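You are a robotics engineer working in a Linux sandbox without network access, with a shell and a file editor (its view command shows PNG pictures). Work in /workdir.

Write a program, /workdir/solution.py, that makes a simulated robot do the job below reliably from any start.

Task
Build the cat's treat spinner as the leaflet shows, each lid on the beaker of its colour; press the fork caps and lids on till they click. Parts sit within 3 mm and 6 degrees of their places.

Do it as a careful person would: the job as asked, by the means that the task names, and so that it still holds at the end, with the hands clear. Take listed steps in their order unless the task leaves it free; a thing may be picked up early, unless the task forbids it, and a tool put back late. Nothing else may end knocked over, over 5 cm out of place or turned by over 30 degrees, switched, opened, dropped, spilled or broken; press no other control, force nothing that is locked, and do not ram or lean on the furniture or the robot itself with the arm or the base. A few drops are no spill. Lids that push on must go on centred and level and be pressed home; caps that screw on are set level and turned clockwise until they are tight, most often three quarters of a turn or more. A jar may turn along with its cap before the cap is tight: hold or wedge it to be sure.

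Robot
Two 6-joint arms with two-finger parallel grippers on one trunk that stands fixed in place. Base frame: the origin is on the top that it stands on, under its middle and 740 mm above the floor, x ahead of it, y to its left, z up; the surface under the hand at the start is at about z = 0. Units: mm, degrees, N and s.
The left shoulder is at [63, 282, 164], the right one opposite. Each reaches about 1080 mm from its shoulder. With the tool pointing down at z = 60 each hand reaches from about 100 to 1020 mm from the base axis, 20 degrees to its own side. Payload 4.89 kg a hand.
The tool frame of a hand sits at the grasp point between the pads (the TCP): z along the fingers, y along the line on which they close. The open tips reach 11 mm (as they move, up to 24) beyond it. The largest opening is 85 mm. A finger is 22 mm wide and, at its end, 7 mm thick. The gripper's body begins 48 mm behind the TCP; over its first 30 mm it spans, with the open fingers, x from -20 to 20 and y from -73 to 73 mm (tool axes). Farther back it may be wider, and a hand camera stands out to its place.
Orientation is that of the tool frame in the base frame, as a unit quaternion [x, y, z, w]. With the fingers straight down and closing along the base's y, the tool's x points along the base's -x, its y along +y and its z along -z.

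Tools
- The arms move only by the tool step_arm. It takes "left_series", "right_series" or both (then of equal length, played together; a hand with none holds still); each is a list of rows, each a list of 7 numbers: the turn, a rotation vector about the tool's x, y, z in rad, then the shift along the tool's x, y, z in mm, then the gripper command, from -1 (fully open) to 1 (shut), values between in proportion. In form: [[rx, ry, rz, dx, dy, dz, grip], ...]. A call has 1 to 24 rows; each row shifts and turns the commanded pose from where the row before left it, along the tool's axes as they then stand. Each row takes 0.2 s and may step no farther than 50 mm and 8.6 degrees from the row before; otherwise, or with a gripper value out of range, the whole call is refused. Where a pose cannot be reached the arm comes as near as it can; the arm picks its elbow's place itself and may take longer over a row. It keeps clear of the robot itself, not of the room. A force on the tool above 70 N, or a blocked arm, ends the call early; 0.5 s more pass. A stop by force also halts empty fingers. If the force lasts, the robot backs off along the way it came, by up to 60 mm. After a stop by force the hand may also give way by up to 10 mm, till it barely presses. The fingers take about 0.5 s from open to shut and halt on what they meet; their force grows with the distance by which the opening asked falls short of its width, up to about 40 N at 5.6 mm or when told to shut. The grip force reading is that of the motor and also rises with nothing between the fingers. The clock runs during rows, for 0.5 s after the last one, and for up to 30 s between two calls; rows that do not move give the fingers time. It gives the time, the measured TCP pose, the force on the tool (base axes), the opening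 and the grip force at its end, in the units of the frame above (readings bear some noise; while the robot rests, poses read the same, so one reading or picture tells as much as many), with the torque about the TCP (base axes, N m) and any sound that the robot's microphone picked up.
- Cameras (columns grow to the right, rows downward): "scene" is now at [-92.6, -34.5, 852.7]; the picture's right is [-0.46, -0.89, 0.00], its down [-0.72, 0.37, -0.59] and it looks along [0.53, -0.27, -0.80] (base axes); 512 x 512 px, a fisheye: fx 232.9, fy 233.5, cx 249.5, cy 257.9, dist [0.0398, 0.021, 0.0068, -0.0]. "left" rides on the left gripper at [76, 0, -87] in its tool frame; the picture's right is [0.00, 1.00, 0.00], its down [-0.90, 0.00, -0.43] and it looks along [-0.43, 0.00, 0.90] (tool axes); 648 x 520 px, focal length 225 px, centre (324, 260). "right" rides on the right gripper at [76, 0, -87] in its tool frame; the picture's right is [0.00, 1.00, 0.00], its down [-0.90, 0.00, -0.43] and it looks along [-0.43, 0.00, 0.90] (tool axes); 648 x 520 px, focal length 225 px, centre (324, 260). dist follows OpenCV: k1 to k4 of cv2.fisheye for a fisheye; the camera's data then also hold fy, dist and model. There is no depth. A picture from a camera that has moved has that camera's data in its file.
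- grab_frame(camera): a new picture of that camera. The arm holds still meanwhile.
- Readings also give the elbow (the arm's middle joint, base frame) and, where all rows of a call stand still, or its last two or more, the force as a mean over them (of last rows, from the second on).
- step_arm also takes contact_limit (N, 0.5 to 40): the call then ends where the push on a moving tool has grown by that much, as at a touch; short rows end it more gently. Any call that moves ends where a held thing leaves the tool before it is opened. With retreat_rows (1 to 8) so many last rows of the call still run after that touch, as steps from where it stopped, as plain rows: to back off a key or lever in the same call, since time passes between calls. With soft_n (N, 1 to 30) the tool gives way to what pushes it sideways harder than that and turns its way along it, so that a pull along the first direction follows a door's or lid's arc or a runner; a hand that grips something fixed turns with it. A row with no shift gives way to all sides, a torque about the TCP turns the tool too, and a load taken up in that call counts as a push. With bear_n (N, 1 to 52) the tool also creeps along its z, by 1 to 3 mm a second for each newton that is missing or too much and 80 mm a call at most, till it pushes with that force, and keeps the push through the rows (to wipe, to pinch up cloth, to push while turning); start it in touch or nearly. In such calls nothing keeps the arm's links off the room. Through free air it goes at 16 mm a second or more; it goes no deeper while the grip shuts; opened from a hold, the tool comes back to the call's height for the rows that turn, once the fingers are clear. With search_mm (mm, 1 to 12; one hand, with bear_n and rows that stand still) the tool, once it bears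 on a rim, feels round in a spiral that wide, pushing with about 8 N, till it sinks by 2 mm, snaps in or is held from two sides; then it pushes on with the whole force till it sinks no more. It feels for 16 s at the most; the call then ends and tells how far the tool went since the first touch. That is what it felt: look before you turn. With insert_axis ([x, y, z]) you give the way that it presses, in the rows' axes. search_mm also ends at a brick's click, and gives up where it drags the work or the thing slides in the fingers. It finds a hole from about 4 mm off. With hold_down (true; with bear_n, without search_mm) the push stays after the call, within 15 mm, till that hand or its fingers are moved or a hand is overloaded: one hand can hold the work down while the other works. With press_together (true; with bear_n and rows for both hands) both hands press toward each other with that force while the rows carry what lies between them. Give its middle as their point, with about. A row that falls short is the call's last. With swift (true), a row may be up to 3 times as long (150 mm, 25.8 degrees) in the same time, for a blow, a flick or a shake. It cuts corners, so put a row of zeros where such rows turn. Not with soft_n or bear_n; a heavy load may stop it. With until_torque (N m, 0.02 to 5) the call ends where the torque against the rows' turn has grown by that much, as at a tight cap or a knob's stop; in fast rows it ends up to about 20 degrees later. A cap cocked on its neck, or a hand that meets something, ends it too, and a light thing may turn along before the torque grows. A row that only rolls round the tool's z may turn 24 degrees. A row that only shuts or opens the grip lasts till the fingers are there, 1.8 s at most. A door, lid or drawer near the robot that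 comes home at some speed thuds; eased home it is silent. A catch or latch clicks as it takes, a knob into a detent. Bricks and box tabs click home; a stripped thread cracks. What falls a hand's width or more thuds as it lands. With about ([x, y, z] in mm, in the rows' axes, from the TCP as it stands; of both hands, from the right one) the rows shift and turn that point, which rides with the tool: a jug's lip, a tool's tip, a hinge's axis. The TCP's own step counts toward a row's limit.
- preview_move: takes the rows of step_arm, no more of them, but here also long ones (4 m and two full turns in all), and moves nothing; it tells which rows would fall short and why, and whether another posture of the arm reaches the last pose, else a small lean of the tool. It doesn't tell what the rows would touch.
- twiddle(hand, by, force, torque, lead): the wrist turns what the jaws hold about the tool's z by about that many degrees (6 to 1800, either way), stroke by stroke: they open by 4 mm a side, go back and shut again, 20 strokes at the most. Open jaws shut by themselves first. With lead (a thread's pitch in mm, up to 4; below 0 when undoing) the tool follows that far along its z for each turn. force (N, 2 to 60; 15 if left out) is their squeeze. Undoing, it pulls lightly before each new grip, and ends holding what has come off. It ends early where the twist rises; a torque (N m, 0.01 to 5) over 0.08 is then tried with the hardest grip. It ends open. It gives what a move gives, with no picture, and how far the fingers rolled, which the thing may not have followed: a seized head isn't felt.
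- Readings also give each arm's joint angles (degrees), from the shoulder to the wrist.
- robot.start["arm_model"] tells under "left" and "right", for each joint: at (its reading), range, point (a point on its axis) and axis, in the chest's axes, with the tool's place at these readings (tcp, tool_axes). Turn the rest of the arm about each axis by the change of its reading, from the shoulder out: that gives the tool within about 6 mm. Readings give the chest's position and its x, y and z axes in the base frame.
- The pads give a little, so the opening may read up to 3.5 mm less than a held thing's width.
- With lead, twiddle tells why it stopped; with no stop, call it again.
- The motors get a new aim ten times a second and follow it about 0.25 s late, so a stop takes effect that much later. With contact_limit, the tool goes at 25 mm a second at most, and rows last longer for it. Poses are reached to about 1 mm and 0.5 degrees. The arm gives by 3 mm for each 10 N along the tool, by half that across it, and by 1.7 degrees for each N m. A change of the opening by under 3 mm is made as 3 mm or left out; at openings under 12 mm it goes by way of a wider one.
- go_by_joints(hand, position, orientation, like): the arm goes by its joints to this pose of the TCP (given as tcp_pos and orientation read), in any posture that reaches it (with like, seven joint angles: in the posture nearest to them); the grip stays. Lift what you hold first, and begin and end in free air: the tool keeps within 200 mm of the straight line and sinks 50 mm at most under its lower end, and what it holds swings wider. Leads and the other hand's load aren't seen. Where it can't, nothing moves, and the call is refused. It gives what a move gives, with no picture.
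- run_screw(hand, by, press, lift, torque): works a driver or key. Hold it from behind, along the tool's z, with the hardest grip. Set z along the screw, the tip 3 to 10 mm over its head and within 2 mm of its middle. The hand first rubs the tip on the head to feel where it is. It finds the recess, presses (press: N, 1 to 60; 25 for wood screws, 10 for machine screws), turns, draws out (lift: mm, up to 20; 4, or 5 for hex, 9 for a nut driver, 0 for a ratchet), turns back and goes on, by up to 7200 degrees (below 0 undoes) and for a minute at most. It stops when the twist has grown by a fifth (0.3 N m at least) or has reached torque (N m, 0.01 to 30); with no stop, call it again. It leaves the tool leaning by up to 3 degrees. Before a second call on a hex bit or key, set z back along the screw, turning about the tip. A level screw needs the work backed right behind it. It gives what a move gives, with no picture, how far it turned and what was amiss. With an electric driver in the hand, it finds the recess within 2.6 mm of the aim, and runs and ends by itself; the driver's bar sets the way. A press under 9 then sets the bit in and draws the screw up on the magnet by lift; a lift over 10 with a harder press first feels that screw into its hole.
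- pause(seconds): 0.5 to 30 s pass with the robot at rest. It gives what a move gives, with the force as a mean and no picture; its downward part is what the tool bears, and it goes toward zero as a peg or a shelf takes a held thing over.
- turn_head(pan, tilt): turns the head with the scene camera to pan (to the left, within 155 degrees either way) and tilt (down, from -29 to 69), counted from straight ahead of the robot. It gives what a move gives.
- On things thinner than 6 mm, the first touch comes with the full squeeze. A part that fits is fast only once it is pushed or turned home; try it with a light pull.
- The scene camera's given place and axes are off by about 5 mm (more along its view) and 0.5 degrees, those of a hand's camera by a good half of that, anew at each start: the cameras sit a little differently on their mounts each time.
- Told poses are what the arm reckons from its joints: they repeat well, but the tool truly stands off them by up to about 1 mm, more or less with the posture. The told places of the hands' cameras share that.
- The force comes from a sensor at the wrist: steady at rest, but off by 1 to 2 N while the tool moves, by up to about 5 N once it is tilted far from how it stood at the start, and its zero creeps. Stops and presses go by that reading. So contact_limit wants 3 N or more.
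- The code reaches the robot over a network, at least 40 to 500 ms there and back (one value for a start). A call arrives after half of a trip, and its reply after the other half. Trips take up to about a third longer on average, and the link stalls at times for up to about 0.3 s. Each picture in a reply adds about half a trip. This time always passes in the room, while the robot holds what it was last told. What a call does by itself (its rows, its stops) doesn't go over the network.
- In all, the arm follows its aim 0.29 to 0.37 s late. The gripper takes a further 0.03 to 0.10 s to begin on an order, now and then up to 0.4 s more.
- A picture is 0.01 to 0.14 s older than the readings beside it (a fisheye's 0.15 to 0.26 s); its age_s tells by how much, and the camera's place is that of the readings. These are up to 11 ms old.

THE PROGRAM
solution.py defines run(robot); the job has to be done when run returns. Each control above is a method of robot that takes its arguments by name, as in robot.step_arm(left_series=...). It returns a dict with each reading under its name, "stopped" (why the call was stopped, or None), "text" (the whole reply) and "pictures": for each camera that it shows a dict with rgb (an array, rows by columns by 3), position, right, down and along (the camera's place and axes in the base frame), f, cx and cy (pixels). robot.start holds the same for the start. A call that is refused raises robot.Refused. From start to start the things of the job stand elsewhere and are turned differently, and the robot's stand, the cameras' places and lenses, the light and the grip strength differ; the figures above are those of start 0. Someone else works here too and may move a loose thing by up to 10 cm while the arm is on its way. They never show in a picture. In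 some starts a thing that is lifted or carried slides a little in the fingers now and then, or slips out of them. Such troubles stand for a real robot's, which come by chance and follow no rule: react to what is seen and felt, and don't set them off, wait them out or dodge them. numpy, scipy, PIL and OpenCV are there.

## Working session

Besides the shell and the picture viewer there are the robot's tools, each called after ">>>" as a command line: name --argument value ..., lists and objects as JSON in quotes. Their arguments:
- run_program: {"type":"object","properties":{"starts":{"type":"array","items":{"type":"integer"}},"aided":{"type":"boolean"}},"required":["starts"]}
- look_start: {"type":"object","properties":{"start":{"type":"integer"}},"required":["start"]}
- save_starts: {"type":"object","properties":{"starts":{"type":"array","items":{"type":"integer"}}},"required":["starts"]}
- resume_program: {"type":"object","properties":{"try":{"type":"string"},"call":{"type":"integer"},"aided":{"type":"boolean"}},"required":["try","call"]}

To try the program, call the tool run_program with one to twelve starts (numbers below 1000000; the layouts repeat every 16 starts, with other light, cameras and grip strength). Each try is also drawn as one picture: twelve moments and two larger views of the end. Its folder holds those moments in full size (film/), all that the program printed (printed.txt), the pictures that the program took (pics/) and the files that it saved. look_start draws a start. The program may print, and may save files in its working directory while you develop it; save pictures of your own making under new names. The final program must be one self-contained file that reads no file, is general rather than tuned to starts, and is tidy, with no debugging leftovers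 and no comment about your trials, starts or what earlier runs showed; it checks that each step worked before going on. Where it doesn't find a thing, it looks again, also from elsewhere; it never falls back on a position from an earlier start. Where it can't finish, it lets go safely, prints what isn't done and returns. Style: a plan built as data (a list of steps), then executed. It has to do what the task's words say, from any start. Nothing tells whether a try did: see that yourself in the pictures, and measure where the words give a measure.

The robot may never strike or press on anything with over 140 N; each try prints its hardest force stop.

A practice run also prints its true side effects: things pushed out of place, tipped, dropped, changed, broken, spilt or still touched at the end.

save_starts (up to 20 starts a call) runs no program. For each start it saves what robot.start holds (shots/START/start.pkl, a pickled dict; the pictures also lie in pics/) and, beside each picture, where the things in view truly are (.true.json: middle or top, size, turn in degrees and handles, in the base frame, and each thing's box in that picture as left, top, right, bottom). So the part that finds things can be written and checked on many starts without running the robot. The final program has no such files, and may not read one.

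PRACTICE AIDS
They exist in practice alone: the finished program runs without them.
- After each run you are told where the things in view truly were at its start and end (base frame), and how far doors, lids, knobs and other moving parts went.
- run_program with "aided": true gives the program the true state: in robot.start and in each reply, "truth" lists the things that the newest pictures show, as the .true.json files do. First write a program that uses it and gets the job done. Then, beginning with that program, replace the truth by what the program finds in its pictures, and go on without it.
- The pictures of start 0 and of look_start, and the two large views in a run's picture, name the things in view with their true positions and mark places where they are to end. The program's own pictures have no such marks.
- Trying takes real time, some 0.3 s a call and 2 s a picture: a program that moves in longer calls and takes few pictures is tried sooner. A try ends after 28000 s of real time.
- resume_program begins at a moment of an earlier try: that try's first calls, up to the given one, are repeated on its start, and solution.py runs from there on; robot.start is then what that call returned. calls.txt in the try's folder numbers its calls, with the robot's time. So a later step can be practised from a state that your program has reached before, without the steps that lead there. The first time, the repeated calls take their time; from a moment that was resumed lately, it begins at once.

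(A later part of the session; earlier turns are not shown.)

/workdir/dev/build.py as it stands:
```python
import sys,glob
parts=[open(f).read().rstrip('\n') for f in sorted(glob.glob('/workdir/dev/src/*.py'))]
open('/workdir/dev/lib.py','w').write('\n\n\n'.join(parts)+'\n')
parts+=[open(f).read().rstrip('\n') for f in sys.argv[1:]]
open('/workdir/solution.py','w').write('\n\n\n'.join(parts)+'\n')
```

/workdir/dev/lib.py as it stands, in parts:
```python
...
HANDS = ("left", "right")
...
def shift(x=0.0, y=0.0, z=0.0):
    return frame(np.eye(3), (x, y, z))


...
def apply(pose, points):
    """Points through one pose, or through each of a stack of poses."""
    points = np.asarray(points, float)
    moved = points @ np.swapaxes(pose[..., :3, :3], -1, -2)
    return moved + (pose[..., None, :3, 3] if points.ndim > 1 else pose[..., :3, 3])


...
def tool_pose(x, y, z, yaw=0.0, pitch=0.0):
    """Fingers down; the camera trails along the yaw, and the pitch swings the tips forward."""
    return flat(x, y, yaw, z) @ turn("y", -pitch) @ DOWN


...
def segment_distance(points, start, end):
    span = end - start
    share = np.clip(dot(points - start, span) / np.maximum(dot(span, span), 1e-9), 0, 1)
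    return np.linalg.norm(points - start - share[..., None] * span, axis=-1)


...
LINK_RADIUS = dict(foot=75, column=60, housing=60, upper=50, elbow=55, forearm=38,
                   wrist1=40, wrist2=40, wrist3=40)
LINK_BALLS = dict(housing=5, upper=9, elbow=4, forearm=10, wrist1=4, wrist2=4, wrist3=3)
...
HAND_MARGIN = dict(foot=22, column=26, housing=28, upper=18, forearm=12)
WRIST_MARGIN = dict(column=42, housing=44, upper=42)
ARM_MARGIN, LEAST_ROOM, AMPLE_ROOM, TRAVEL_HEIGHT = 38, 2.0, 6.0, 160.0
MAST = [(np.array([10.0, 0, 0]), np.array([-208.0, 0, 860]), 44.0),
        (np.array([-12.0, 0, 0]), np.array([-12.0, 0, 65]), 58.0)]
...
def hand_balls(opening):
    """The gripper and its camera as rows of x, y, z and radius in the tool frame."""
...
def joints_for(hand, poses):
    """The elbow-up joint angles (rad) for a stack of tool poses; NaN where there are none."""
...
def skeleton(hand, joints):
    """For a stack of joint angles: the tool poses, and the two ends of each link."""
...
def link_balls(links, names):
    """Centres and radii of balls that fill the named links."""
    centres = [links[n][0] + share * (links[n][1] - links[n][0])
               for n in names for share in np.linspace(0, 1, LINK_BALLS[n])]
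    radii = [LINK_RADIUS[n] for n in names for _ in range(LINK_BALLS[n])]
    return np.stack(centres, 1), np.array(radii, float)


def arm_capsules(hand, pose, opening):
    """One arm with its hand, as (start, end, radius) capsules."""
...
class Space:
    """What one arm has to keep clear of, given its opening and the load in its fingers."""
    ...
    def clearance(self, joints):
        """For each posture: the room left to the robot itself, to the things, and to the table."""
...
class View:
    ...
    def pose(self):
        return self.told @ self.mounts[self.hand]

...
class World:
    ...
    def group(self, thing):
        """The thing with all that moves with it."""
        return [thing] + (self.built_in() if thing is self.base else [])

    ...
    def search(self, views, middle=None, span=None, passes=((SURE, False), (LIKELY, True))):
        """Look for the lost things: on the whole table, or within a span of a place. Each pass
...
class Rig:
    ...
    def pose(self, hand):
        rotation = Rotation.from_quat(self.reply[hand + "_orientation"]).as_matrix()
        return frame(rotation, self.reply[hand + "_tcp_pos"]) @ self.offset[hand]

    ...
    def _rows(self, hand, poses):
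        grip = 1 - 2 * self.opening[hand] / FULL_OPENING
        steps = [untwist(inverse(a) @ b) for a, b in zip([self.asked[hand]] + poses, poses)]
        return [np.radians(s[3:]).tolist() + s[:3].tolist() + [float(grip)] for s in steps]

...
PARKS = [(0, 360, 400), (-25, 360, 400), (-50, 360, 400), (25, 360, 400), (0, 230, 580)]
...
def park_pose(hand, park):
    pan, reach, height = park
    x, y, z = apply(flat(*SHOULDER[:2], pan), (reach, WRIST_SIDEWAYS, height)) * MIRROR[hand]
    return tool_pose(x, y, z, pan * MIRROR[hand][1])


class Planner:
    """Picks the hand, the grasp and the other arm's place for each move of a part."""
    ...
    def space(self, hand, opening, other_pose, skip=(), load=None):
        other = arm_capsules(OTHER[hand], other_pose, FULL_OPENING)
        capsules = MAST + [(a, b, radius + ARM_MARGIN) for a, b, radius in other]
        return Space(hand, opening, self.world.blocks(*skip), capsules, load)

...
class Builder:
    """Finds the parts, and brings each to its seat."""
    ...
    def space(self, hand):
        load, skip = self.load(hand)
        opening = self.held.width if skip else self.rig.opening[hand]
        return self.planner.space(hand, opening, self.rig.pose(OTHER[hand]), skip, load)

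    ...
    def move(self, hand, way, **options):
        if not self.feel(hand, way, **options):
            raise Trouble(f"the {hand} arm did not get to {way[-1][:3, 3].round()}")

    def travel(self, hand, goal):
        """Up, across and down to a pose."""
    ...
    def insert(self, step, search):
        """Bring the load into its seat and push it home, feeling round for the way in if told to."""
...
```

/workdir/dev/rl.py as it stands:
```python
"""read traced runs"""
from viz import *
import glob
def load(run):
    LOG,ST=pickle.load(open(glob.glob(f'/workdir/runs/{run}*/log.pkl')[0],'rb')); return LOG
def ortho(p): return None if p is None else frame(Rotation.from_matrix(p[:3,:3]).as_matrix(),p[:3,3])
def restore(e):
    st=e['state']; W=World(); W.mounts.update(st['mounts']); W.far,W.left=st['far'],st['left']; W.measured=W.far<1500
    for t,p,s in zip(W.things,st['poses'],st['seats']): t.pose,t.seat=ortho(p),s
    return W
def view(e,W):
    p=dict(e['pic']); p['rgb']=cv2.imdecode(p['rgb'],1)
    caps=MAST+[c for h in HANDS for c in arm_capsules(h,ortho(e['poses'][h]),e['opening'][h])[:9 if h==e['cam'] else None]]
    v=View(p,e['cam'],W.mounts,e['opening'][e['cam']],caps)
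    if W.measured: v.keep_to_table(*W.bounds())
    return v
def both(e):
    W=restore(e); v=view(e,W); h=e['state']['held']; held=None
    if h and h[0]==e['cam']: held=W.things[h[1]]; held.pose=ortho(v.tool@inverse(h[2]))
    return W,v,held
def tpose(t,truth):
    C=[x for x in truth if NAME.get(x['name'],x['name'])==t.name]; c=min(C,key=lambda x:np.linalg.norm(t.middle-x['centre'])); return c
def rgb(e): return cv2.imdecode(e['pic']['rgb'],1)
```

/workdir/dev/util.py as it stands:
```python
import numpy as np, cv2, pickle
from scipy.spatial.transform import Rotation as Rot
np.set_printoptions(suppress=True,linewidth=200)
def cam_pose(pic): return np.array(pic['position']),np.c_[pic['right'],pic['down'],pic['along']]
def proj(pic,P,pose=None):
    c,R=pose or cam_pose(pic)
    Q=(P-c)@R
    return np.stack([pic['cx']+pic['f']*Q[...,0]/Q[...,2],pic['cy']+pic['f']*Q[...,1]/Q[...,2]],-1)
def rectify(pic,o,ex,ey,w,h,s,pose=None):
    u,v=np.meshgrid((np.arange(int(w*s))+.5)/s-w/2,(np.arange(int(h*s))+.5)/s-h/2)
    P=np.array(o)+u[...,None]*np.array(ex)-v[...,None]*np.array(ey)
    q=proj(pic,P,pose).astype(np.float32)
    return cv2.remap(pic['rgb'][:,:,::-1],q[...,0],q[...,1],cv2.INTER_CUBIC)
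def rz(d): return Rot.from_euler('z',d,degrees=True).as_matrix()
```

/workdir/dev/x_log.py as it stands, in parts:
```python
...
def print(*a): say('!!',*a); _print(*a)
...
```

```bash
cd /workdir; cat > /tmp/t.py <<'E'
import sys; sys.path.insert(0,'/workdir/dev')
from rl import *
L=load('017_start2')
for i in (77,):
    e=L[i]; W=restore(e); P=Planner(W); print(i,e['cam'],e['call'],e['poses']['right'][:3,3],e['poses']['left'][:3,3],e['opening'])
    tool=ortho(e['poses']['right'])
    print(np.degrees(joints_for('left',[ortho(e['poses']['left'])])),np.degrees(joints_for('right',[tool])))
    other=arm_capsules('left',ortho(e['poses']['left']),85)
    names='foot column housing upper elbow forearm wrist1 wrist2 wrist3 h1 h2 h3 f1 f2'.split()
    for d in (-30,0,40,80,100,115,130):
        p=tool@shift(z=d); j=joints_for('right',[p]); poses,links=skeleton('right',j)
        if np.isnan(j).any(): print(d,'nan'); continue
        B=hand_balls(51); parts={'tool':(apply(poses,B[:,:3]),B[:,3])}
        for n in LINK_BALLS: parts[n]=link_balls(links,(n,))
        G=sorted((float((segment_distance(c,a,b)-r-R).min()),n,m,int((segment_distance(c,a,b)-r-R).argmin())) for n,(c,r) in parts.items() for m,(a,b,R) in zip(names,other))
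        print(d,np.degrees(j[0]).round(),[(round(g),n,m,k) for g,n,m,k in G[:4]])
e=L[13]; W=restore(L[14]); P=Planner(W); print(e['poses'])
S=P.space('left',85,ortho(e['poses']['right']))
print(S.clearance(joints_for('left',[ortho(e['poses']['left']),park_pose('left',PARKS[1])])))
E
python3 /tmp/t.py
```

```text
77 right 327 [228.61 439.68 156.51] [290.77 287.3  579.82] {'left': 85.2, 'right': 51.1}
[[ -0.38 -21.99  69.65  47.49  89.95  -0.51]] [[  70.19   61.95   23.     85.04   90.32 -155.02]]
-30 [  70.   64.   15.   79.   90. -155.] [(73, 'tool', 'column', 17), (88, 'wrist1', 'f2', 1), (92, 'tool', 'housing', 17), (94, 'forearm', 'f2', 9)]
0 [  70.   62.   23.   85.   90. -155.] [(66, 'tool', 'column', 5), (87, 'tool', 'housing', 17), (102, 'tool', 'foot', 10), (118, 'wrist1', 'f2', 1)]
40 [  70.   62.   30.   91.   90. -155.] [(61, 'tool', 'column', 5), (81, 'tool', 'housing', 5), (82, 'tool', 'foot', 10), (104, 'wrist3', 'column', 2)]
80 [  70.   62.   34.   96.   90. -155.] [(61, 'tool', 'column', 5), (71, 'tool', 'foot', 10), (76, 'tool', 'housing', 0), (85, 'wrist3', 'column', 2)]
100 [  70.   63.   36.   99.   90. -155.] [(61, 'tool', 'column', 5), (63, 'tool', 'foot', 17), (76, 'tool', 'housing', 0), (78, 'wrist3', 'column', 2)]
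115 [  70.   63.   37.  100.   90. -155.] [(60, 'tool', 'foot', 17), (61, 'tool', 'column', 5), (74, 'wrist3', 'column', 2), (76, 'tool', 'housing', 1)]
130 [  70.   64.   38.  102.   90. -155.] [(57, 'tool', 'foot', 17), (62, 'tool', 'column', 5), (67, 'wrist2', 'housing', 0), (69, 'wrist1', 'housing', 3)]
{'left': array([[ -1.  ,  -0.  ,  -0.  , 418.56],
       [ -0.  ,   1.  ,  -0.01, 286.47],
       [  0.  ,  -0.01,  -1.  , 398.11],
       [  0.  ,   0.  ,   0.  ,   1.  ]]), 'right': array([[  0.97,  -0.25,  -0.  , 249.84],
       [ -0.25,  -0.97,   0.  , -20.65],
       [ -0.  ,  -0.  ,  -1.  , 249.89],
       [  0.  ,   0.  ,   0.  ,   1.  ]])}
(array([94.36, 93.99]), array([33.39, 10.21]), array([104., 104.]))
```

```bash
cd /workdir; cat > /tmp/t.py <<'E'
import sys; sys.path.insert(0,'/workdir/dev')
from rl import *
L=load('017_start2')
e=L[77]; tool=ortho(e['poses']['right'])
for d in (-30,-15,0,40,80,100,115,130):
    p=tool@shift(z=d); j=joints_for('right',[p]); poses,links=skeleton('right',j)
    parts={n:link_balls(links,(n,)) for n in LINK_BALLS}
    G=sorted((float((segment_distance(c,a,b)-r-R).min()),n,m,c[0,int((segment_distance(c,a,b)-r-R).argmin())].round().tolist()) for n,(c,r) in parts.items() for m,(a,b,R) in enumerate(MAST))
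    print(d,np.degrees(j[0]).round(1),[(round(g),n,m,k) for g,n,m,k in G[:3]])
E
python3 /tmp/t.py; ls dev; ls runs/005_start0 runs/006_start0 runs/007_start0 runs/008_start0
```

```text
-30 [  70.2   63.7   15.1   78.9   90.3 -155. ] [(28, 'elbow', 0, [51.0, -12.0, 352.0]), (34, 'upper', 0, [43.0, -60.0, 329.0]), (156, 'upper', 1, [11.0, -149.0, 282.0])]
-15 [  70.2   62.6   19.6   82.2   90.3 -155. ] [(29, 'elbow', 0, [49.0, -15.0, 360.0]), (36, 'upper', 0, [42.0, -63.0, 335.0]), (161, 'upper', 1, [10.0, -151.0, 286.0])]
0 [  70.2   62.    23.    85.    90.3 -155. ] [(29, 'elbow', 0, [49.0, -17.0, 364.0]), (37, 'upper', 0, [41.0, -64.0, 339.0]), (164, 'upper', 1, [10.0, -153.0, 289.0])]
40 [  70.2   61.6   29.6   91.3   90.3 -155. ] [(30, 'elbow', 0, [48.0, -19.0, 366.0]), (37, 'upper', 0, [41.0, -66.0, 341.0]), (166, 'upper', 1, [9.0, -153.0, 291.0])]
80 [  70.2   62.2   34.2   96.5   90.3 -155. ] [(29, 'elbow', 0, [49.0, -16.0, 362.0]), (36, 'upper', 0, [42.0, -64.0, 337.0]), (163, 'upper', 1, [10.0, -152.0, 288.0])]
100 [  70.2   62.9   35.9   98.8   90.3 -155.1] [(29, 'elbow', 0, [50.0, -14.0, 358.0]), (35, 'upper', 0, [43.0, -62.0, 334.0]), (160, 'upper', 1, [10.0, -151.0, 285.0])]
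115 [  70.2   63.4   37.   100.5   90.3 -155.1] [(28, 'elbow', 0, [51.0, -13.0, 354.0]), (34, 'upper', 0, [43.0, -60.0, 330.0]), (157, 'upper', 1, [11.0, -150.0, 283.0])]
130 [  70.1   64.1   37.9  102.1   90.3 -155.1] [(28, 'elbow', 0, [52.0, -11.0, 350.0]), (33, 'upper', 0, [44.0, -59.0, 327.0]), (154, 'upper', 1, [11.0, -148.0, 280.0])]
ba0.py
base0.py
bound.pkl
build.py
cls.py
colstat.py
ed.py
fitcol.py
fitcol2.py
lib.py
rl.py
sheet.py
src
t_close.py
t_dbg.py
t_find.py
t_fit.py
t_guess.py
t_plan.py
t_shape.py
t_slide.py
t_tab.py
t_trough.py
t_wall.py
t_world.py
util.py
viz.py
world0.pkl
world1.pkl
world13.pkl
world15.pkl
world2.pkl
world3.pkl
world4.pkl
world5.pkl
world6.pkl
world7.pkl
world8.pkl
world9.pkl
x_log.py
x_m1.py
x_m2.py
x_m3.py
x_mech.py
x_survey.py
runs/005_start0:
calls.txt
film
film.png
log.pkl
pics
printed.txt
solution.py

runs/006_start0:
calls.txt
film
film.png
log.pkl
pics
printed.txt
solution.py

runs/007_start0:
calls.txt
film
film.png
log.pkl
pics
printed.txt
solution.py

runs/008_start0:
calls.txt
film
film.png
log.pkl
pics
printed.txt
probe.pkl
solution.py
```

```bash
cd /workdir; sed -n '/^def run/,$p' runs/008_start0/solution.py; cat dev/fitcol2.py | head -60
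```

```text
def run(robot):
    b=Bot(robot)
    b.move('right',[655,-257,380],down(0))
    b.move('left',[600,300,380],down(0))
    b.move('left',[520,286,400],down(0))
    b.move('right',[450,-286,300],down(0))
    rng=np.random.default_rng(0); out=[]
    def rows(poses,w):
        p0,R0=b.cmd['right']; rs=[]
        for p,R in poses:
            rs.append([float(v) for v in list(Rot.from_matrix(R0.T@R).as_rotvec())+list(R0.T@(p-p0))+[1-w/42.5]])
            p0,R0=p,R
        return rs
    t0=time.time()
    for i in range(420):
        w=float(rng.choice([0,40,85]))
        yaw=rng.uniform(-150,150); z=rng.choice([30,60,110,180,260,330])
        R=down(yaw); kind='base'
        if i<130:
            a=rng.uniform(-40,60); s=np.array([60,-420,z])+rz(a)@[400,0,0]; e=np.array([60,-420,z])+rz(a)@[100,0,0]
        elif i<230:
            kind='tilt'; R=down(yaw,rng.choice([-45,-30,30,45]))
            a=rng.uniform(-20,60); s=np.array([60,-420,z])+rz(a)@[480,0,0]; e=np.array([60,-420,z])+rz(a)@[60,0,0]
        elif i<340:
            kind='mast'; s=np.array([330,rng.uniform(-160,100),z]); e=np.array([-150,rng.uniform(-160,100),z]); R=down(yaw+30)
        else:
            kind='other'; s=np.array([rng.uniform(200,600),-100,z]); e=np.array([rng.uniform(150,600),400,z]); R=down(yaw+30)
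        poses=[(b.cmd['right'][0],down(yaw)),(s,R),(e,R)]
        r=robot.preview_move(right_series=rows(poses,w))
        out.append((kind,w,s,e,R,r['text']))
    print(time.time()-t0, robot.pause(seconds=.5)['time'])
    pickle.dump((out,{k:v for k,v in b.last.items() if k!='pictures'}),open('probe.pkl','wb'))
    b.move('right',[500,-100,330],down(0))
    b.move('right',[500,60,330],down(90,0)); b.shot('right','hand')
    b.move('right',[500,30,330],down(90,20)); b.shot('right','hand')
    b.move('right',[500,30,330],down(90,0))
    b.move('right',[500,30,380],down(-90,0))
    b.move('right',[500,-20,380],down(-90,-25)); b.shot('right','hand')
    b.move('left',[520,286,250],down(0));b.shot('right','hand')
    b.move('left',[520,286,250],down(80));b.shot('right','hand')
    b.setgrip('left',0);b.shot('right','hand')
    b.save()
import sys; sys.path.insert(0,'dev')
from util import *
from fitcol import ik
from scipy.optimize import least_squares
rows=[r for r in pickle.load(open('dev/bound.pkl','rb'))]
_,last=pickle.load(open('runs/008_start0/probe.pkl','rb'))
lp,lR=np.array(last['left_tcp_pos']),Rot.from_quat(last['left_orientation']).as_matrix()
def spheres(c,n=9):
    return np.vstack([np.c_[a+np.linspace(0,1,max(2,int(np.linalg.norm(b-a)/12)))[:,None]*(b-a),np.full(max(2,int(np.linalg.norm(b-a)/12)),r)] for a,b,r in c])
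def dist(S,cap):
    a,b,r=cap; v=b-a; t=np.clip((S[:,:3]-a)@v/max(v@v,1e-9),0,1)
    return (np.linalg.norm(S[:,:3]-a-t[:,None]*v,axis=1)-S[:,3]-r).min()
def hand(p,R,w,v):
    T=lambda *v:p+R@np.array(v,float)
    return [(T(0,0,-150),T(0,0,-100),38),(T(v['cx'],-v['cy'],v['cz']),T(v['cx'],v['cy'],v['cz']),v['cr']),(T(0,-v['ky'],v['kz']),T(0,v['ky'],v['kz']),v['kr']),(T(0,w/2+8,-40),T(0,w/2+8,14-w/10),12),(T(0,-w/2-8,-40),T(0,-w/2-8,14-w/10),12)]
V=dict(cx=76,cy=10,cz=-95,cr=20,ky=50,kz=-70,kr=20,mx0=0,mx1=-165,mr=30,fx=0,fz=80,fr=55,base=75,sh=60,hous=60,upper=50,wm=0,om=0,w1m=0)
pre=[(k,w,p,R,ik(-1,p,R)[1]) for k,w,p,R,*_ in rows]
lc=ik(1,lp,lR)[1]
def ev(x,full=False):
    v=dict(zip(V,x)); out=[]
    for k,w,p,R,c in pre:
        H=spheres(hand(p,R,w,v)); Wr=spheres([c[k] for k in('w1','w2','w3')]); A=spheres([c[k] for k in('upper','elbow','fore')])
        ALL=np.vstack([H,Wr,A]); d={}
        d['mast']=dist(ALL,(np.array([v['mx0'],0,0]),np.array([v['mx1'],0,860]),v['mr']))
        d['foot']=dist(ALL,(np.array([v['fx'],0,0]),np.array([v['fx'],0,v['fz']]),v['fr']))
        for n in('base','sh','hous','upper'):
            d['H'+n]=dist(H,c[n][:2]+(v[n],)); d['W'+n]=dist(Wr,c[n][:2]+(v[n],))-v['wm']
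        d['other']=min([dist(ALL,cc[:2]+(v.get(n,cc[2]+v['om']),)) for n,cc in lc.items()]+[dist(ALL,cc)-v['om'] for cc in hand(lp,lR,85,v)])
        n=min(d,key=d.get); out.append((n,d[n]))
    if full: return out
    return np.r_[[o[1] for o in out],(x-np.array(list(V.values())))*.15]
r=least_squares(ev,np.array(list(V.values()),float)+1,loss='soft_l1',f_scale=3,max_nfev=15,diff_step=None)
print({k:round(float(a)) for k,a in zip(V,r.x)})
import collections
g=collections.defaultdict(list)
for n,d in ev(r.x,True): g[n].append(int(round(d)))
for k,v in g.items(): print(k,sorted(v))
```

```bash
cd /workdir; cat > dev/x_probe2.py <<'E'
import pickle
def run(robot):
    B=Builder(robot); rig=B.rig; out=[]; rng=np.random.default_rng(1)
    for h in HANDS: B.move(h,[shift(z=400-rig.pose(h)[2,3])@rig.pose(h)])
    for park in (PARKS[0],PARKS[4],PARKS[1]):
        B.park('right'); B.park('left',park); B.travel('right',tool_pose(330,-120,330,30))
        S=B.space('right'); S0=Space('right',85,S.blocks,MAST); j0=joints_for('right',[rig.pose('right')])[0]; n=0
        while n<260:
            P=np.array([tool_pose(rng.uniform(-40,560),rng.uniform(-600,560),rng.choice([20,60,130,200,300]),rng.uniform(-180,180),rng.choice([0,0,0,-15,15,-30,30,-45,45])) for _ in range(100)])
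            J=joints_for('right',P); own,_,tab=S.clearance(J)
            for p,j,o in zip(P,J,own):
                if not -8<o<36: continue
                line=np.linspace(j0,j,25)[1:]; oo=S.clearance(line)[0]
                if oo.min()<o-1: continue
                poses=list(skeleton('right',line)[0])
                try: r=robot.preview_move(right_series=rig._rows('right',poses))
                except robot.Refused: continue
                out.append((park,rig.pose('left'),line,r['text'])); n+=1
    pickle.dump(out,open('probe.pkl','wb'))
E
python3 dev/build.py dev/x_probe2.py
```

```text
(no output)
```

>>> run_program --starts '[2]' --aided true

```text
start 2: the program ran to its end; ended at 179 s after 809 calls; force stops 0; side effects: none; picture: runs/018_start2/film.png
truly, at the start (base frame, mm): spinner base middle [334.0, -48.0, 14.0], turned -94.0 degrees; treat trough middle [396.0, 245.0, 11.0], turned -96.0 degrees; upright middle [508.0, 350.0, 57.0], turned 119.0 degrees; upright middle [144.0, 215.0, 57.0], turned 26.0 degrees; upright middle [489.0, 67.0, 57.0], turned 11.0 degrees; upright middle [496.0, 136.0, 57.0], turned 145.0 degrees; red beaker middle [436.0, -426.0, 40.0], turned -179.0 degrees; yellow beaker middle [192.0, -427.0, 40.0], turned -99.0 degrees; blue beaker middle [478.0, -547.0, 40.0], turned -156.0 degrees; fork cap middle [226.0, 278.0, 9.0], turned 31.0 degrees; fork cap middle [141.0, -64.0, 9.0], turned -172.0 degrees; fork cap middle [515.0, 467.0, 9.0], turned -131.0 degrees; red lid middle [87.0, -201.0, 8.0], turned 53.0 degrees; yellow lid middle [320.0, -377.0, 8.0], turned 130.0 degrees; blue lid middle [387.0, -273.0, 8.0], turned 25.0 degrees; leaflet middle [647.0, -32.0, 133.0],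 turned -88.0 degrees
truly, at the end (base frame, mm): spinner base middle [334.0, -48.0, 14.0], turned -94.0 degrees; treat trough middle [396.0, 245.0, 11.0], turned -96.0 degrees; upright middle [508.0, 350.0, 57.0], turned 119.0 degrees; upright middle [144.0, 215.0, 57.0], turned 26.0 degrees; upright middle [489.0, 67.0, 57.0], turned 11.0 degrees; upright middle [496.0, 136.0, 57.0], turned 145.0 degrees; red beaker middle [436.0, -426.0, 40.0], turned -179.0 degrees; yellow beaker middle [192.0, -427.0, 40.0], turned -99.0 degrees; blue beaker middle [478.0, -547.0, 40.0], turned -156.0 degrees; fork cap middle [226.0, 278.0, 9.0], turned 31.0 degrees; fork cap middle [141.0, -64.0, 9.0], turned -172.0 degrees; fork cap middle [515.0, 467.0, 9.0], turned -131.0 degrees; fork cap middle [229.0, 438.0, 9.0], turned -134.0 degrees; red lid middle [87.0, -201.0, 8.0], turned 53.0 degrees; yellow lid middle [320.0, -377.0, 8.0], turned 130.0 degrees; blue lid middle [387.0, -273.0, 8.0], turned 25.0 degrees
```

```bash
cd /workdir; cat > dev/t_probe2.py <<'E'
from rl import *
import re,collections
out=pickle.load(open('runs/018_start2/probe.pkl','rb'))
names='foot column housing upper elbow forearm wrist1 wrist2 wrist3 h1 h2 h3 f1 f2'.split()
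def gaps(j,left):
    other=[(n+'L',c) for n,c in zip(names,arm_capsules('left',left,85))]+[('mast',MAST[0]),('mfoot',MAST[1])]
    poses,links=skeleton('right',j[None]); B=hand_balls(85); parts={'tool':(apply(poses,B[:,:3]),B[:,3])}
    for n in LINK_BALLS: parts[n]=link_balls(links,(n,))
    G={}
    for n,(c,r) in parts.items():
        for m,(a,b,R) in other: G[n,m]=float((segment_distance(c,a,b)-r-R).min())-(ARM_MARGIN if m[-1]=='L' else 0)
        for m,mg in (HAND_MARGIN if n=='tool' else WRIST_MARGIN if n[:5]=='wrist' else {}).items():
            G[n,m]=float((segment_distance(c,links[m][0][0],links[m][1][0])-r-LINK_RADIUS[m]).min())-mg
    return G
ok=collections.defaultdict(list); bad=collections.defaultdict(list); n=0
for park,left,line,text in out:
    m=re.search(r'fall short: row (\d+)',text)
    if not m:
        for k,g in gaps(line[-1],left).items(): ok[k].append(g)
        continue
    r=int(m.group(1))-1; G=gaps(line[r],left); k=sorted(G,key=G.get); n+=1
    bad[k[0]].append(round(G[k[0]]))
    if G[k[0]]>3: print(park[0],r,np.degrees(line[r]).round(),[(x,round(G[x])) for x in k[:3]],re.search(r'\(row \d+: ([^;]*;[^;]*)',text).group(1)[:70])
print(n,len(out))
for k in sorted(ok,key=lambda k:min(ok[k])):
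    if min(ok[k])<40 or bad[k]: print(k,'ok min',[round(x) for x in sorted(ok[k])[:4]],'bad',sorted(bad[k]))
E
python3 dev/t_probe2.py | cut -c1-230 | tail -70
```

```text
0 22 [ 73.   4. 138. 131. 100. -40.] [(('tool', 'mast'), 7), (('tool', 'mfoot'), 7), (('wrist3', 'mast'), 9)] the arm would meet the robot's body; short by 3.0 mm and 1.0 degrees
0 23 [ -28.  -11.  156.  101.   79. -169.] [(('tool', 'housing'), 10), (('wrist1', 'column'), 22), (('wrist2', 'upper'), 22)] the arm would meet the robot's body; short by 4.0 mm and 2.0 degrees
0 22 [-128.  -43.  154.   98.   93.  162.] [(('tool', 'housing'), 8), (('wrist1', 'column'), 24), (('tool', 'upper'), 28)] the arm would meet the robot's body; short by 11.0 mm and 8.0 degrees
24 798
('tool', 'housingL') ok min [-8, -8, -7, -7] bad []
('tool', 'mast') ok min [-8, -7, -7, -6] bad [0, 7]
('wrist2', 'housingL') ok min [-8, -7, -6, -3] bad []
('wrist2', 'upperL') ok min [-8, -5, 0, 2] bad []
('elbow', 'mast') ok min [-7, -6, -5, -3] bad [2]
('tool', 'housing') ok min [-7, -6, -5, -5] bad [-7, -2, -1, 0, 0, 8, 10]
('wrist1', 'column') ok min [-7, -7, -6, -6] bad [-8, -8, -7, -7, -4]
('wrist2', 'h3L') ok min [-7, 2, 6, 12] bad []
('wrist2', 'mast') ok min [-7, -5, -5, -4] bad [-8, -6]
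('tool', 'upperL') ok min [-6, -4, -4, -4] bad [-7]
('wrist2', 'f1L') ok min [-6, -4, 4, 4] bad []
('wrist2', 'housing') ok min [-6, -3, -3, -3] bad [-6]
('tool', 'column') ok min [-6, 15, 16, 20] bad []
('wrist2', 'upper') ok min [-5, -4, -4, -4] bad [-3]
('wrist3', 'upperL') ok min [-4, -3, 3, 6] bad []
('wrist1', 'mast') ok min [-4, -3, -3, -3] bad []
('wrist3', 'h3L') ok min [-4, 2, 3, 13] bad []
('wrist1', 'housingL') ok min [-4, -4, 6, 8] bad []
('tool', 'footL') ok min [-4, -2, 2, 9] bad [-7]
('wrist3', 'housingL') ok min [-3, -2, 0, 2] bad []
('tool', 'f1L') ok min [-2, 0, 5, 6] bad []
('tool', 'mfoot') ok min [-2, -1, -1, 1] bad [-2]
('wrist1', 'upperL') ok min [-2, 5, 9, 13] bad []
('wrist3', 'f1L') ok min [-2, 3, 3, 4] bad []
('upper', 'mast') ok min [-2, 6, 6, 10] bad []
('tool', 'upper') ok min [-2, 5, 6, 11] bad []
('wrist3', 'mast') ok min [-1, 2, 6, 7] bad []
('wrist2', 'h2L') ok min [0, 3, 10, 12] bad []
('tool', 'columnL') ok min [1, 7, 8, 13] bad []
('wrist1', 'housing') ok min [4, 5, 5, 5] bad []
('tool', 'foot') ok min [4, 11, 12, 15] bad [-3]
('wrist1', 'upper') ok min [4, 5, 5, 6] bad []
('tool', 'h3L') ok min [5, 27, 28, 34] bad []
('wrist3', 'h2L') ok min [6, 6, 15, 16] bad []
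('wrist3', 'columnL') ok min [6, 23, 33, 36] bad []
('wrist2', 'elbowL') ok min [7, 11, 22, 23] bad []
('wrist3', 'upper') ok min [8, 25, 36, 44] bad [-4]
('wrist3', 'elbowL') ok min [9, 18, 19, 20] bad []
('wrist1', 'f1L') ok min [10, 12, 13, 17] bad []
('wrist3', 'wrist2L') ok min [12, 17, 22, 24] bad []
('wrist1', 'h2L') ok min [13, 44, 45, 47] bad []
('tool', 'h2L') ok min [13, 16, 17, 19] bad []
('wrist2', 'columnL') ok min [15, 20, 38, 42] bad []
('wrist3', 'forearmL') ok min [16, 39, 68, 79] bad []
('wrist3', 'wrist1L') ok min [18, 20, 26, 26] bad []
('tool', 'forearm') ok min [18, 18, 18, 18] bad []
('wrist2', 'wrist2L') ok min [19, 24, 30, 33] bad []
('wrist3', 'h1L') ok min [21, 30, 34, 35] bad []
('wrist3', 'housing') ok min [23, 29, 35, 38] bad []
('wrist2', 'wrist1L') ok min [23, 26, 37, 37] bad []
('wrist1', 'columnL') ok min [26, 42, 62, 63] bad []
('wrist2', 'h1L') ok min [28, 28, 30, 31] bad []
('wrist2', 'mfoot') ok min [31, 34, 56, 64] bad []
('wrist1', 'mfoot') ok min [32, 33, 63, 70] bad []
('wrist2', 'forearmL') ok min [32, 42, 72, 80] bad []
('wrist3', 'wrist3L') ok min [33, 45, 49, 50] bad []
('tool', 'h1L') ok min [33, 36, 51, 52] bad []
('forearm', 'mast') ok min [34, 35, 36, 38] bad []
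('wrist1', 'elbowL') ok min [37, 40, 55, 67] bad []
('wrist2', 'wrist3L') ok min [37, 42, 45, 45] bad []
```

```bash
cd /workdir; cat > /tmp/t.py <<'E'
import sys; sys.path.insert(0,'/workdir/dev')
from rl import *
out=pickle.load(open('runs/018_start2/probe.pkl','rb'))
R=[(np.degrees(l[-1]).round().tolist(),p[2],'fall short' in t) for p,_,l,t in out if np.degrees(l[-1][1])>55]
for r in sorted(R,key=lambda r:r[0][0]): print(r)
E
python3 /tmp/t.py | tail -42; grep -n "joint" runs/017_start2/trace.txt | cut -c1-200
```

```text
([47.0, 62.0, 27.0, 89.0, 90.0, 147.0], 400, False)
([48.0, 62.0, 26.0, 88.0, 90.0, 74.0], 400, False)
([60.0, 76.0, 18.0, 64.0, 54.0, 46.0], 580, False)
([64.0, 56.0, 55.0, 111.0, 90.0, -172.0], 400, False)
([64.0, 57.0, 57.0, 124.0, 79.0, 132.0], 400, False)
([65.0, 68.0, 28.0, 111.0, 47.0, 110.0], 580, False)
([65.0, 60.0, 42.0, 101.0, 90.0, 21.0], 400, False)
([66.0, 57.0, 53.0, 67.0, 77.0, -167.0], 580, False)
([67.0, 56.0, 49.0, 105.0, 90.0, 103.0], 580, False)
([68.0, 58.0, 55.0, 123.0, 102.0, 50.0], 580, False)
([68.0, 57.0, 55.0, 77.0, 121.0, -37.0], 580, False)
([68.0, 57.0, 48.0, 104.0, 90.0, -87.0], 400, False)
([70.0, 56.0, 56.0, 79.0, 122.0, 142.0], 580, False)
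([71.0, 60.0, 52.0, 125.0, 97.0, -153.0], 580, False)
163:right joints allow a turn about the tool's z of: [330.0, -20.0]
```

```bash
cd /workdir; cat > dev/x_probe2.py <<'E'
import pickle
def run(robot):
    B=Builder(robot); rig=B.rig; out=[]; rng=np.random.default_rng(1)
    for h in HANDS: B.move(h,[shift(z=400-rig.pose(h)[2,3])@rig.pose(h)])
    for park in (PARKS[4],PARKS[2]):
        B.park('right'); B.park('left',park); B.travel('right',tool_pose(330,60,300,30))
        S=B.space('right'); j0=joints_for('right',[rig.pose('right')])[0]; n=0
        while n<130:
            pan,lift,el=rng.uniform(60,85),rng.uniform(52,78),rng.uniform(15,60)
            j=np.radians([pan,lift,el,lift+el+rng.choice([0,0,20,-20]),rng.choice([90,90,70,110]),rng.uniform(-160,160)])
            line=np.linspace(j0,j,25)[1:]; oo,_,tab=S.clearance(line)
            if oo.min()<3 or tab.min()<0: continue
            poses=list(skeleton('right',line)[0])
            try: r=robot.preview_move(right_series=rig._rows('right',poses))
            except robot.Refused: continue
            out.append((park,rig.pose('left'),line,r['text'])); n+=1
    pickle.dump(out,open('probe.pkl','wb'))
E
python3 dev/build.py dev/x_probe2.py
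```

```text
(no output)
```

>>> run_program --starts '[2]' --aided true

```text
start 2: the program ran to its end; ended at 89 s after 268 calls; force stops 0; side effects: none; picture: runs/019_start2/film.png
truly, at the start (base frame, mm): spinner base middle [334.0, -48.0, 14.0], turned -94.0 degrees; treat trough middle [396.0, 245.0, 11.0], turned -96.0 degrees; upright middle [508.0, 350.0, 57.0], turned 119.0 degrees; upright middle [144.0, 215.0, 57.0], turned 26.0 degrees; upright middle [489.0, 67.0, 57.0], turned 11.0 degrees; upright middle [496.0, 136.0, 57.0], turned 145.0 degrees; red beaker middle [436.0, -426.0, 40.0], turned -179.0 degrees; yellow beaker middle [192.0, -427.0, 40.0], turned -99.0 degrees; blue beaker middle [478.0, -547.0, 40.0], turned -156.0 degrees; fork cap middle [226.0, 278.0, 9.0], turned 31.0 degrees; fork cap middle [141.0, -64.0, 9.0], turned -172.0 degrees; fork cap middle [515.0, 467.0, 9.0], turned -131.0 degrees; red lid middle [87.0, -201.0, 8.0], turned 53.0 degrees; yellow lid middle [320.0, -377.0, 8.0], turned 130.0 degrees; blue lid middle [387.0, -273.0, 8.0], turned 25.0 degrees; leaflet middle [647.0, -32.0, 133.0], turned -88.0 degrees
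truly, at the end (base frame, mm): spinner base middle [334.0, -48.0, 14.0], turned -94.0 degrees; treat trough middle [396.0, 245.0, 11.0], turned -96.0 degrees; upright middle [508.0, 350.0, 57.0], turned 119.0 degrees; upright middle [144.0, 215.0, 57.0], turned 26.0 degrees; upright middle [489.0, 67.0, 57.0], turned 11.0 degrees; upright middle [496.0, 136.0, 57.0], turned 145.0 degrees; red beaker middle [436.0, -426.0, 40.0], turned -179.0 degrees; yellow beaker middle [192.0, -427.0, 40.0], turned -99.0 degrees; blue beaker middle [478.0, -547.0, 40.0], turned -156.0 degrees; fork cap middle [226.0, 278.0, 9.0], turned 31.0 degrees; fork cap middle [141.0, -64.0, 9.0], turned -172.0 degrees; fork cap middle [515.0, 467.0, 9.0], turned -131.0 degrees; fork cap middle [229.0, 438.0, 9.0], turned -134.0 degrees; red lid middle [87.0, -201.0, 8.0], turned 53.0 degrees; yellow lid middle [320.0, -377.0, 8.0], turned 130.0 degrees; blue lid middle [387.0, -273.0, 8.0], turned 25.0 degrees
```

```bash
cd /workdir; sed -i 's/018_start2/019_start2/' dev/t_probe2.py; python3 dev/t_probe2.py | cut -c1-170 | head -40
```

```text
-50 22 [ 65.  51.  21.  72.  90. 133.] [(('tool', 'upperL'), 8), (('wrist2', 'upperL'), 16), (('wrist2', 'elbowL'), 17)] the arm would meet the other arm; short by 11.0 m
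1 260
('wrist2', 'upperL') ok min [3, 3, 4, 4] bad []
('wrist2', 'housingL') ok min [3, 4, 4, 7] bad []
('tool', 'upperL') ok min [4, 4, 6, 7] bad [8]
('tool', 'footL') ok min [4, 23, 24, 28] bad []
('tool', 'housingL') ok min [4, 4, 6, 8] bad []
('tool', 'columnL') ok min [5, 12, 15, 29] bad []
('wrist1', 'upperL') ok min [7, 9, 10, 10] bad []
('wrist1', 'housingL') ok min [8, 8, 8, 12] bad []
('wrist2', 'elbowL') ok min [28, 28, 43, 45] bad []
('wrist1', 'elbowL') ok min [33, 35, 50, 51] bad []
('tool', 'f1L') ok min [37, 40, 41, 46] bad []
('wrist3', 'h3L') ok min [38, 46, 49, 49] bad []
('tool', 'h3L') ok min [38, 41, 45, 46] bad []
```

```bash
cd /workdir; cat > /tmp/t.py <<'E'
import sys; sys.path.insert(0,'/workdir/dev')
from rl import *
out=pickle.load(open('runs/019_start2/probe.pkl','rb'))
R=[(np.degrees(l[-1]).round().astype(int).tolist(),p[2],t[:25]) for p,_,l,t in out if np.degrees(l[-1][1])>61.5 and np.degrees(l[-1][0])>67]
for r in sorted(R,key=lambda r:r[0][0]): print(r)
print(set(t[:60] for *_,t in out))
L=load('017_start2')
for i in (77,78,79): print({h:np.degrees(joints_for(h,[ortho(L[i]['poses'][h])])).round(1) for h in HANDS})
E
python3 /tmp/t.py | tail -32
```

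```text
{'right hand would fall short: row 23, 24 (row 23: the arm wou', 'every row is in reach'}
{'left': array([[ -0.4, -22. ,  69.7,  47.5,  89.9,  -0.5]]), 'right': array([[  70.2,   62. ,   23. ,   85. ,   90.3, -155. ]])}
{'left': array([[ -0.4, -22. ,  69.6,  47.5,  89.9,  -0.5]]), 'right': array([[  70.1,   61.8,   23.3,   85. ,   89.8, -156.2]])}
{'left': array([[-49.5,   0.6, 125. ,  80.7,  92.5,  -2.4]]), 'right': array([[-25.2, -17.5,  96.9,  79.6,  89.8,  -0.3]])}
```

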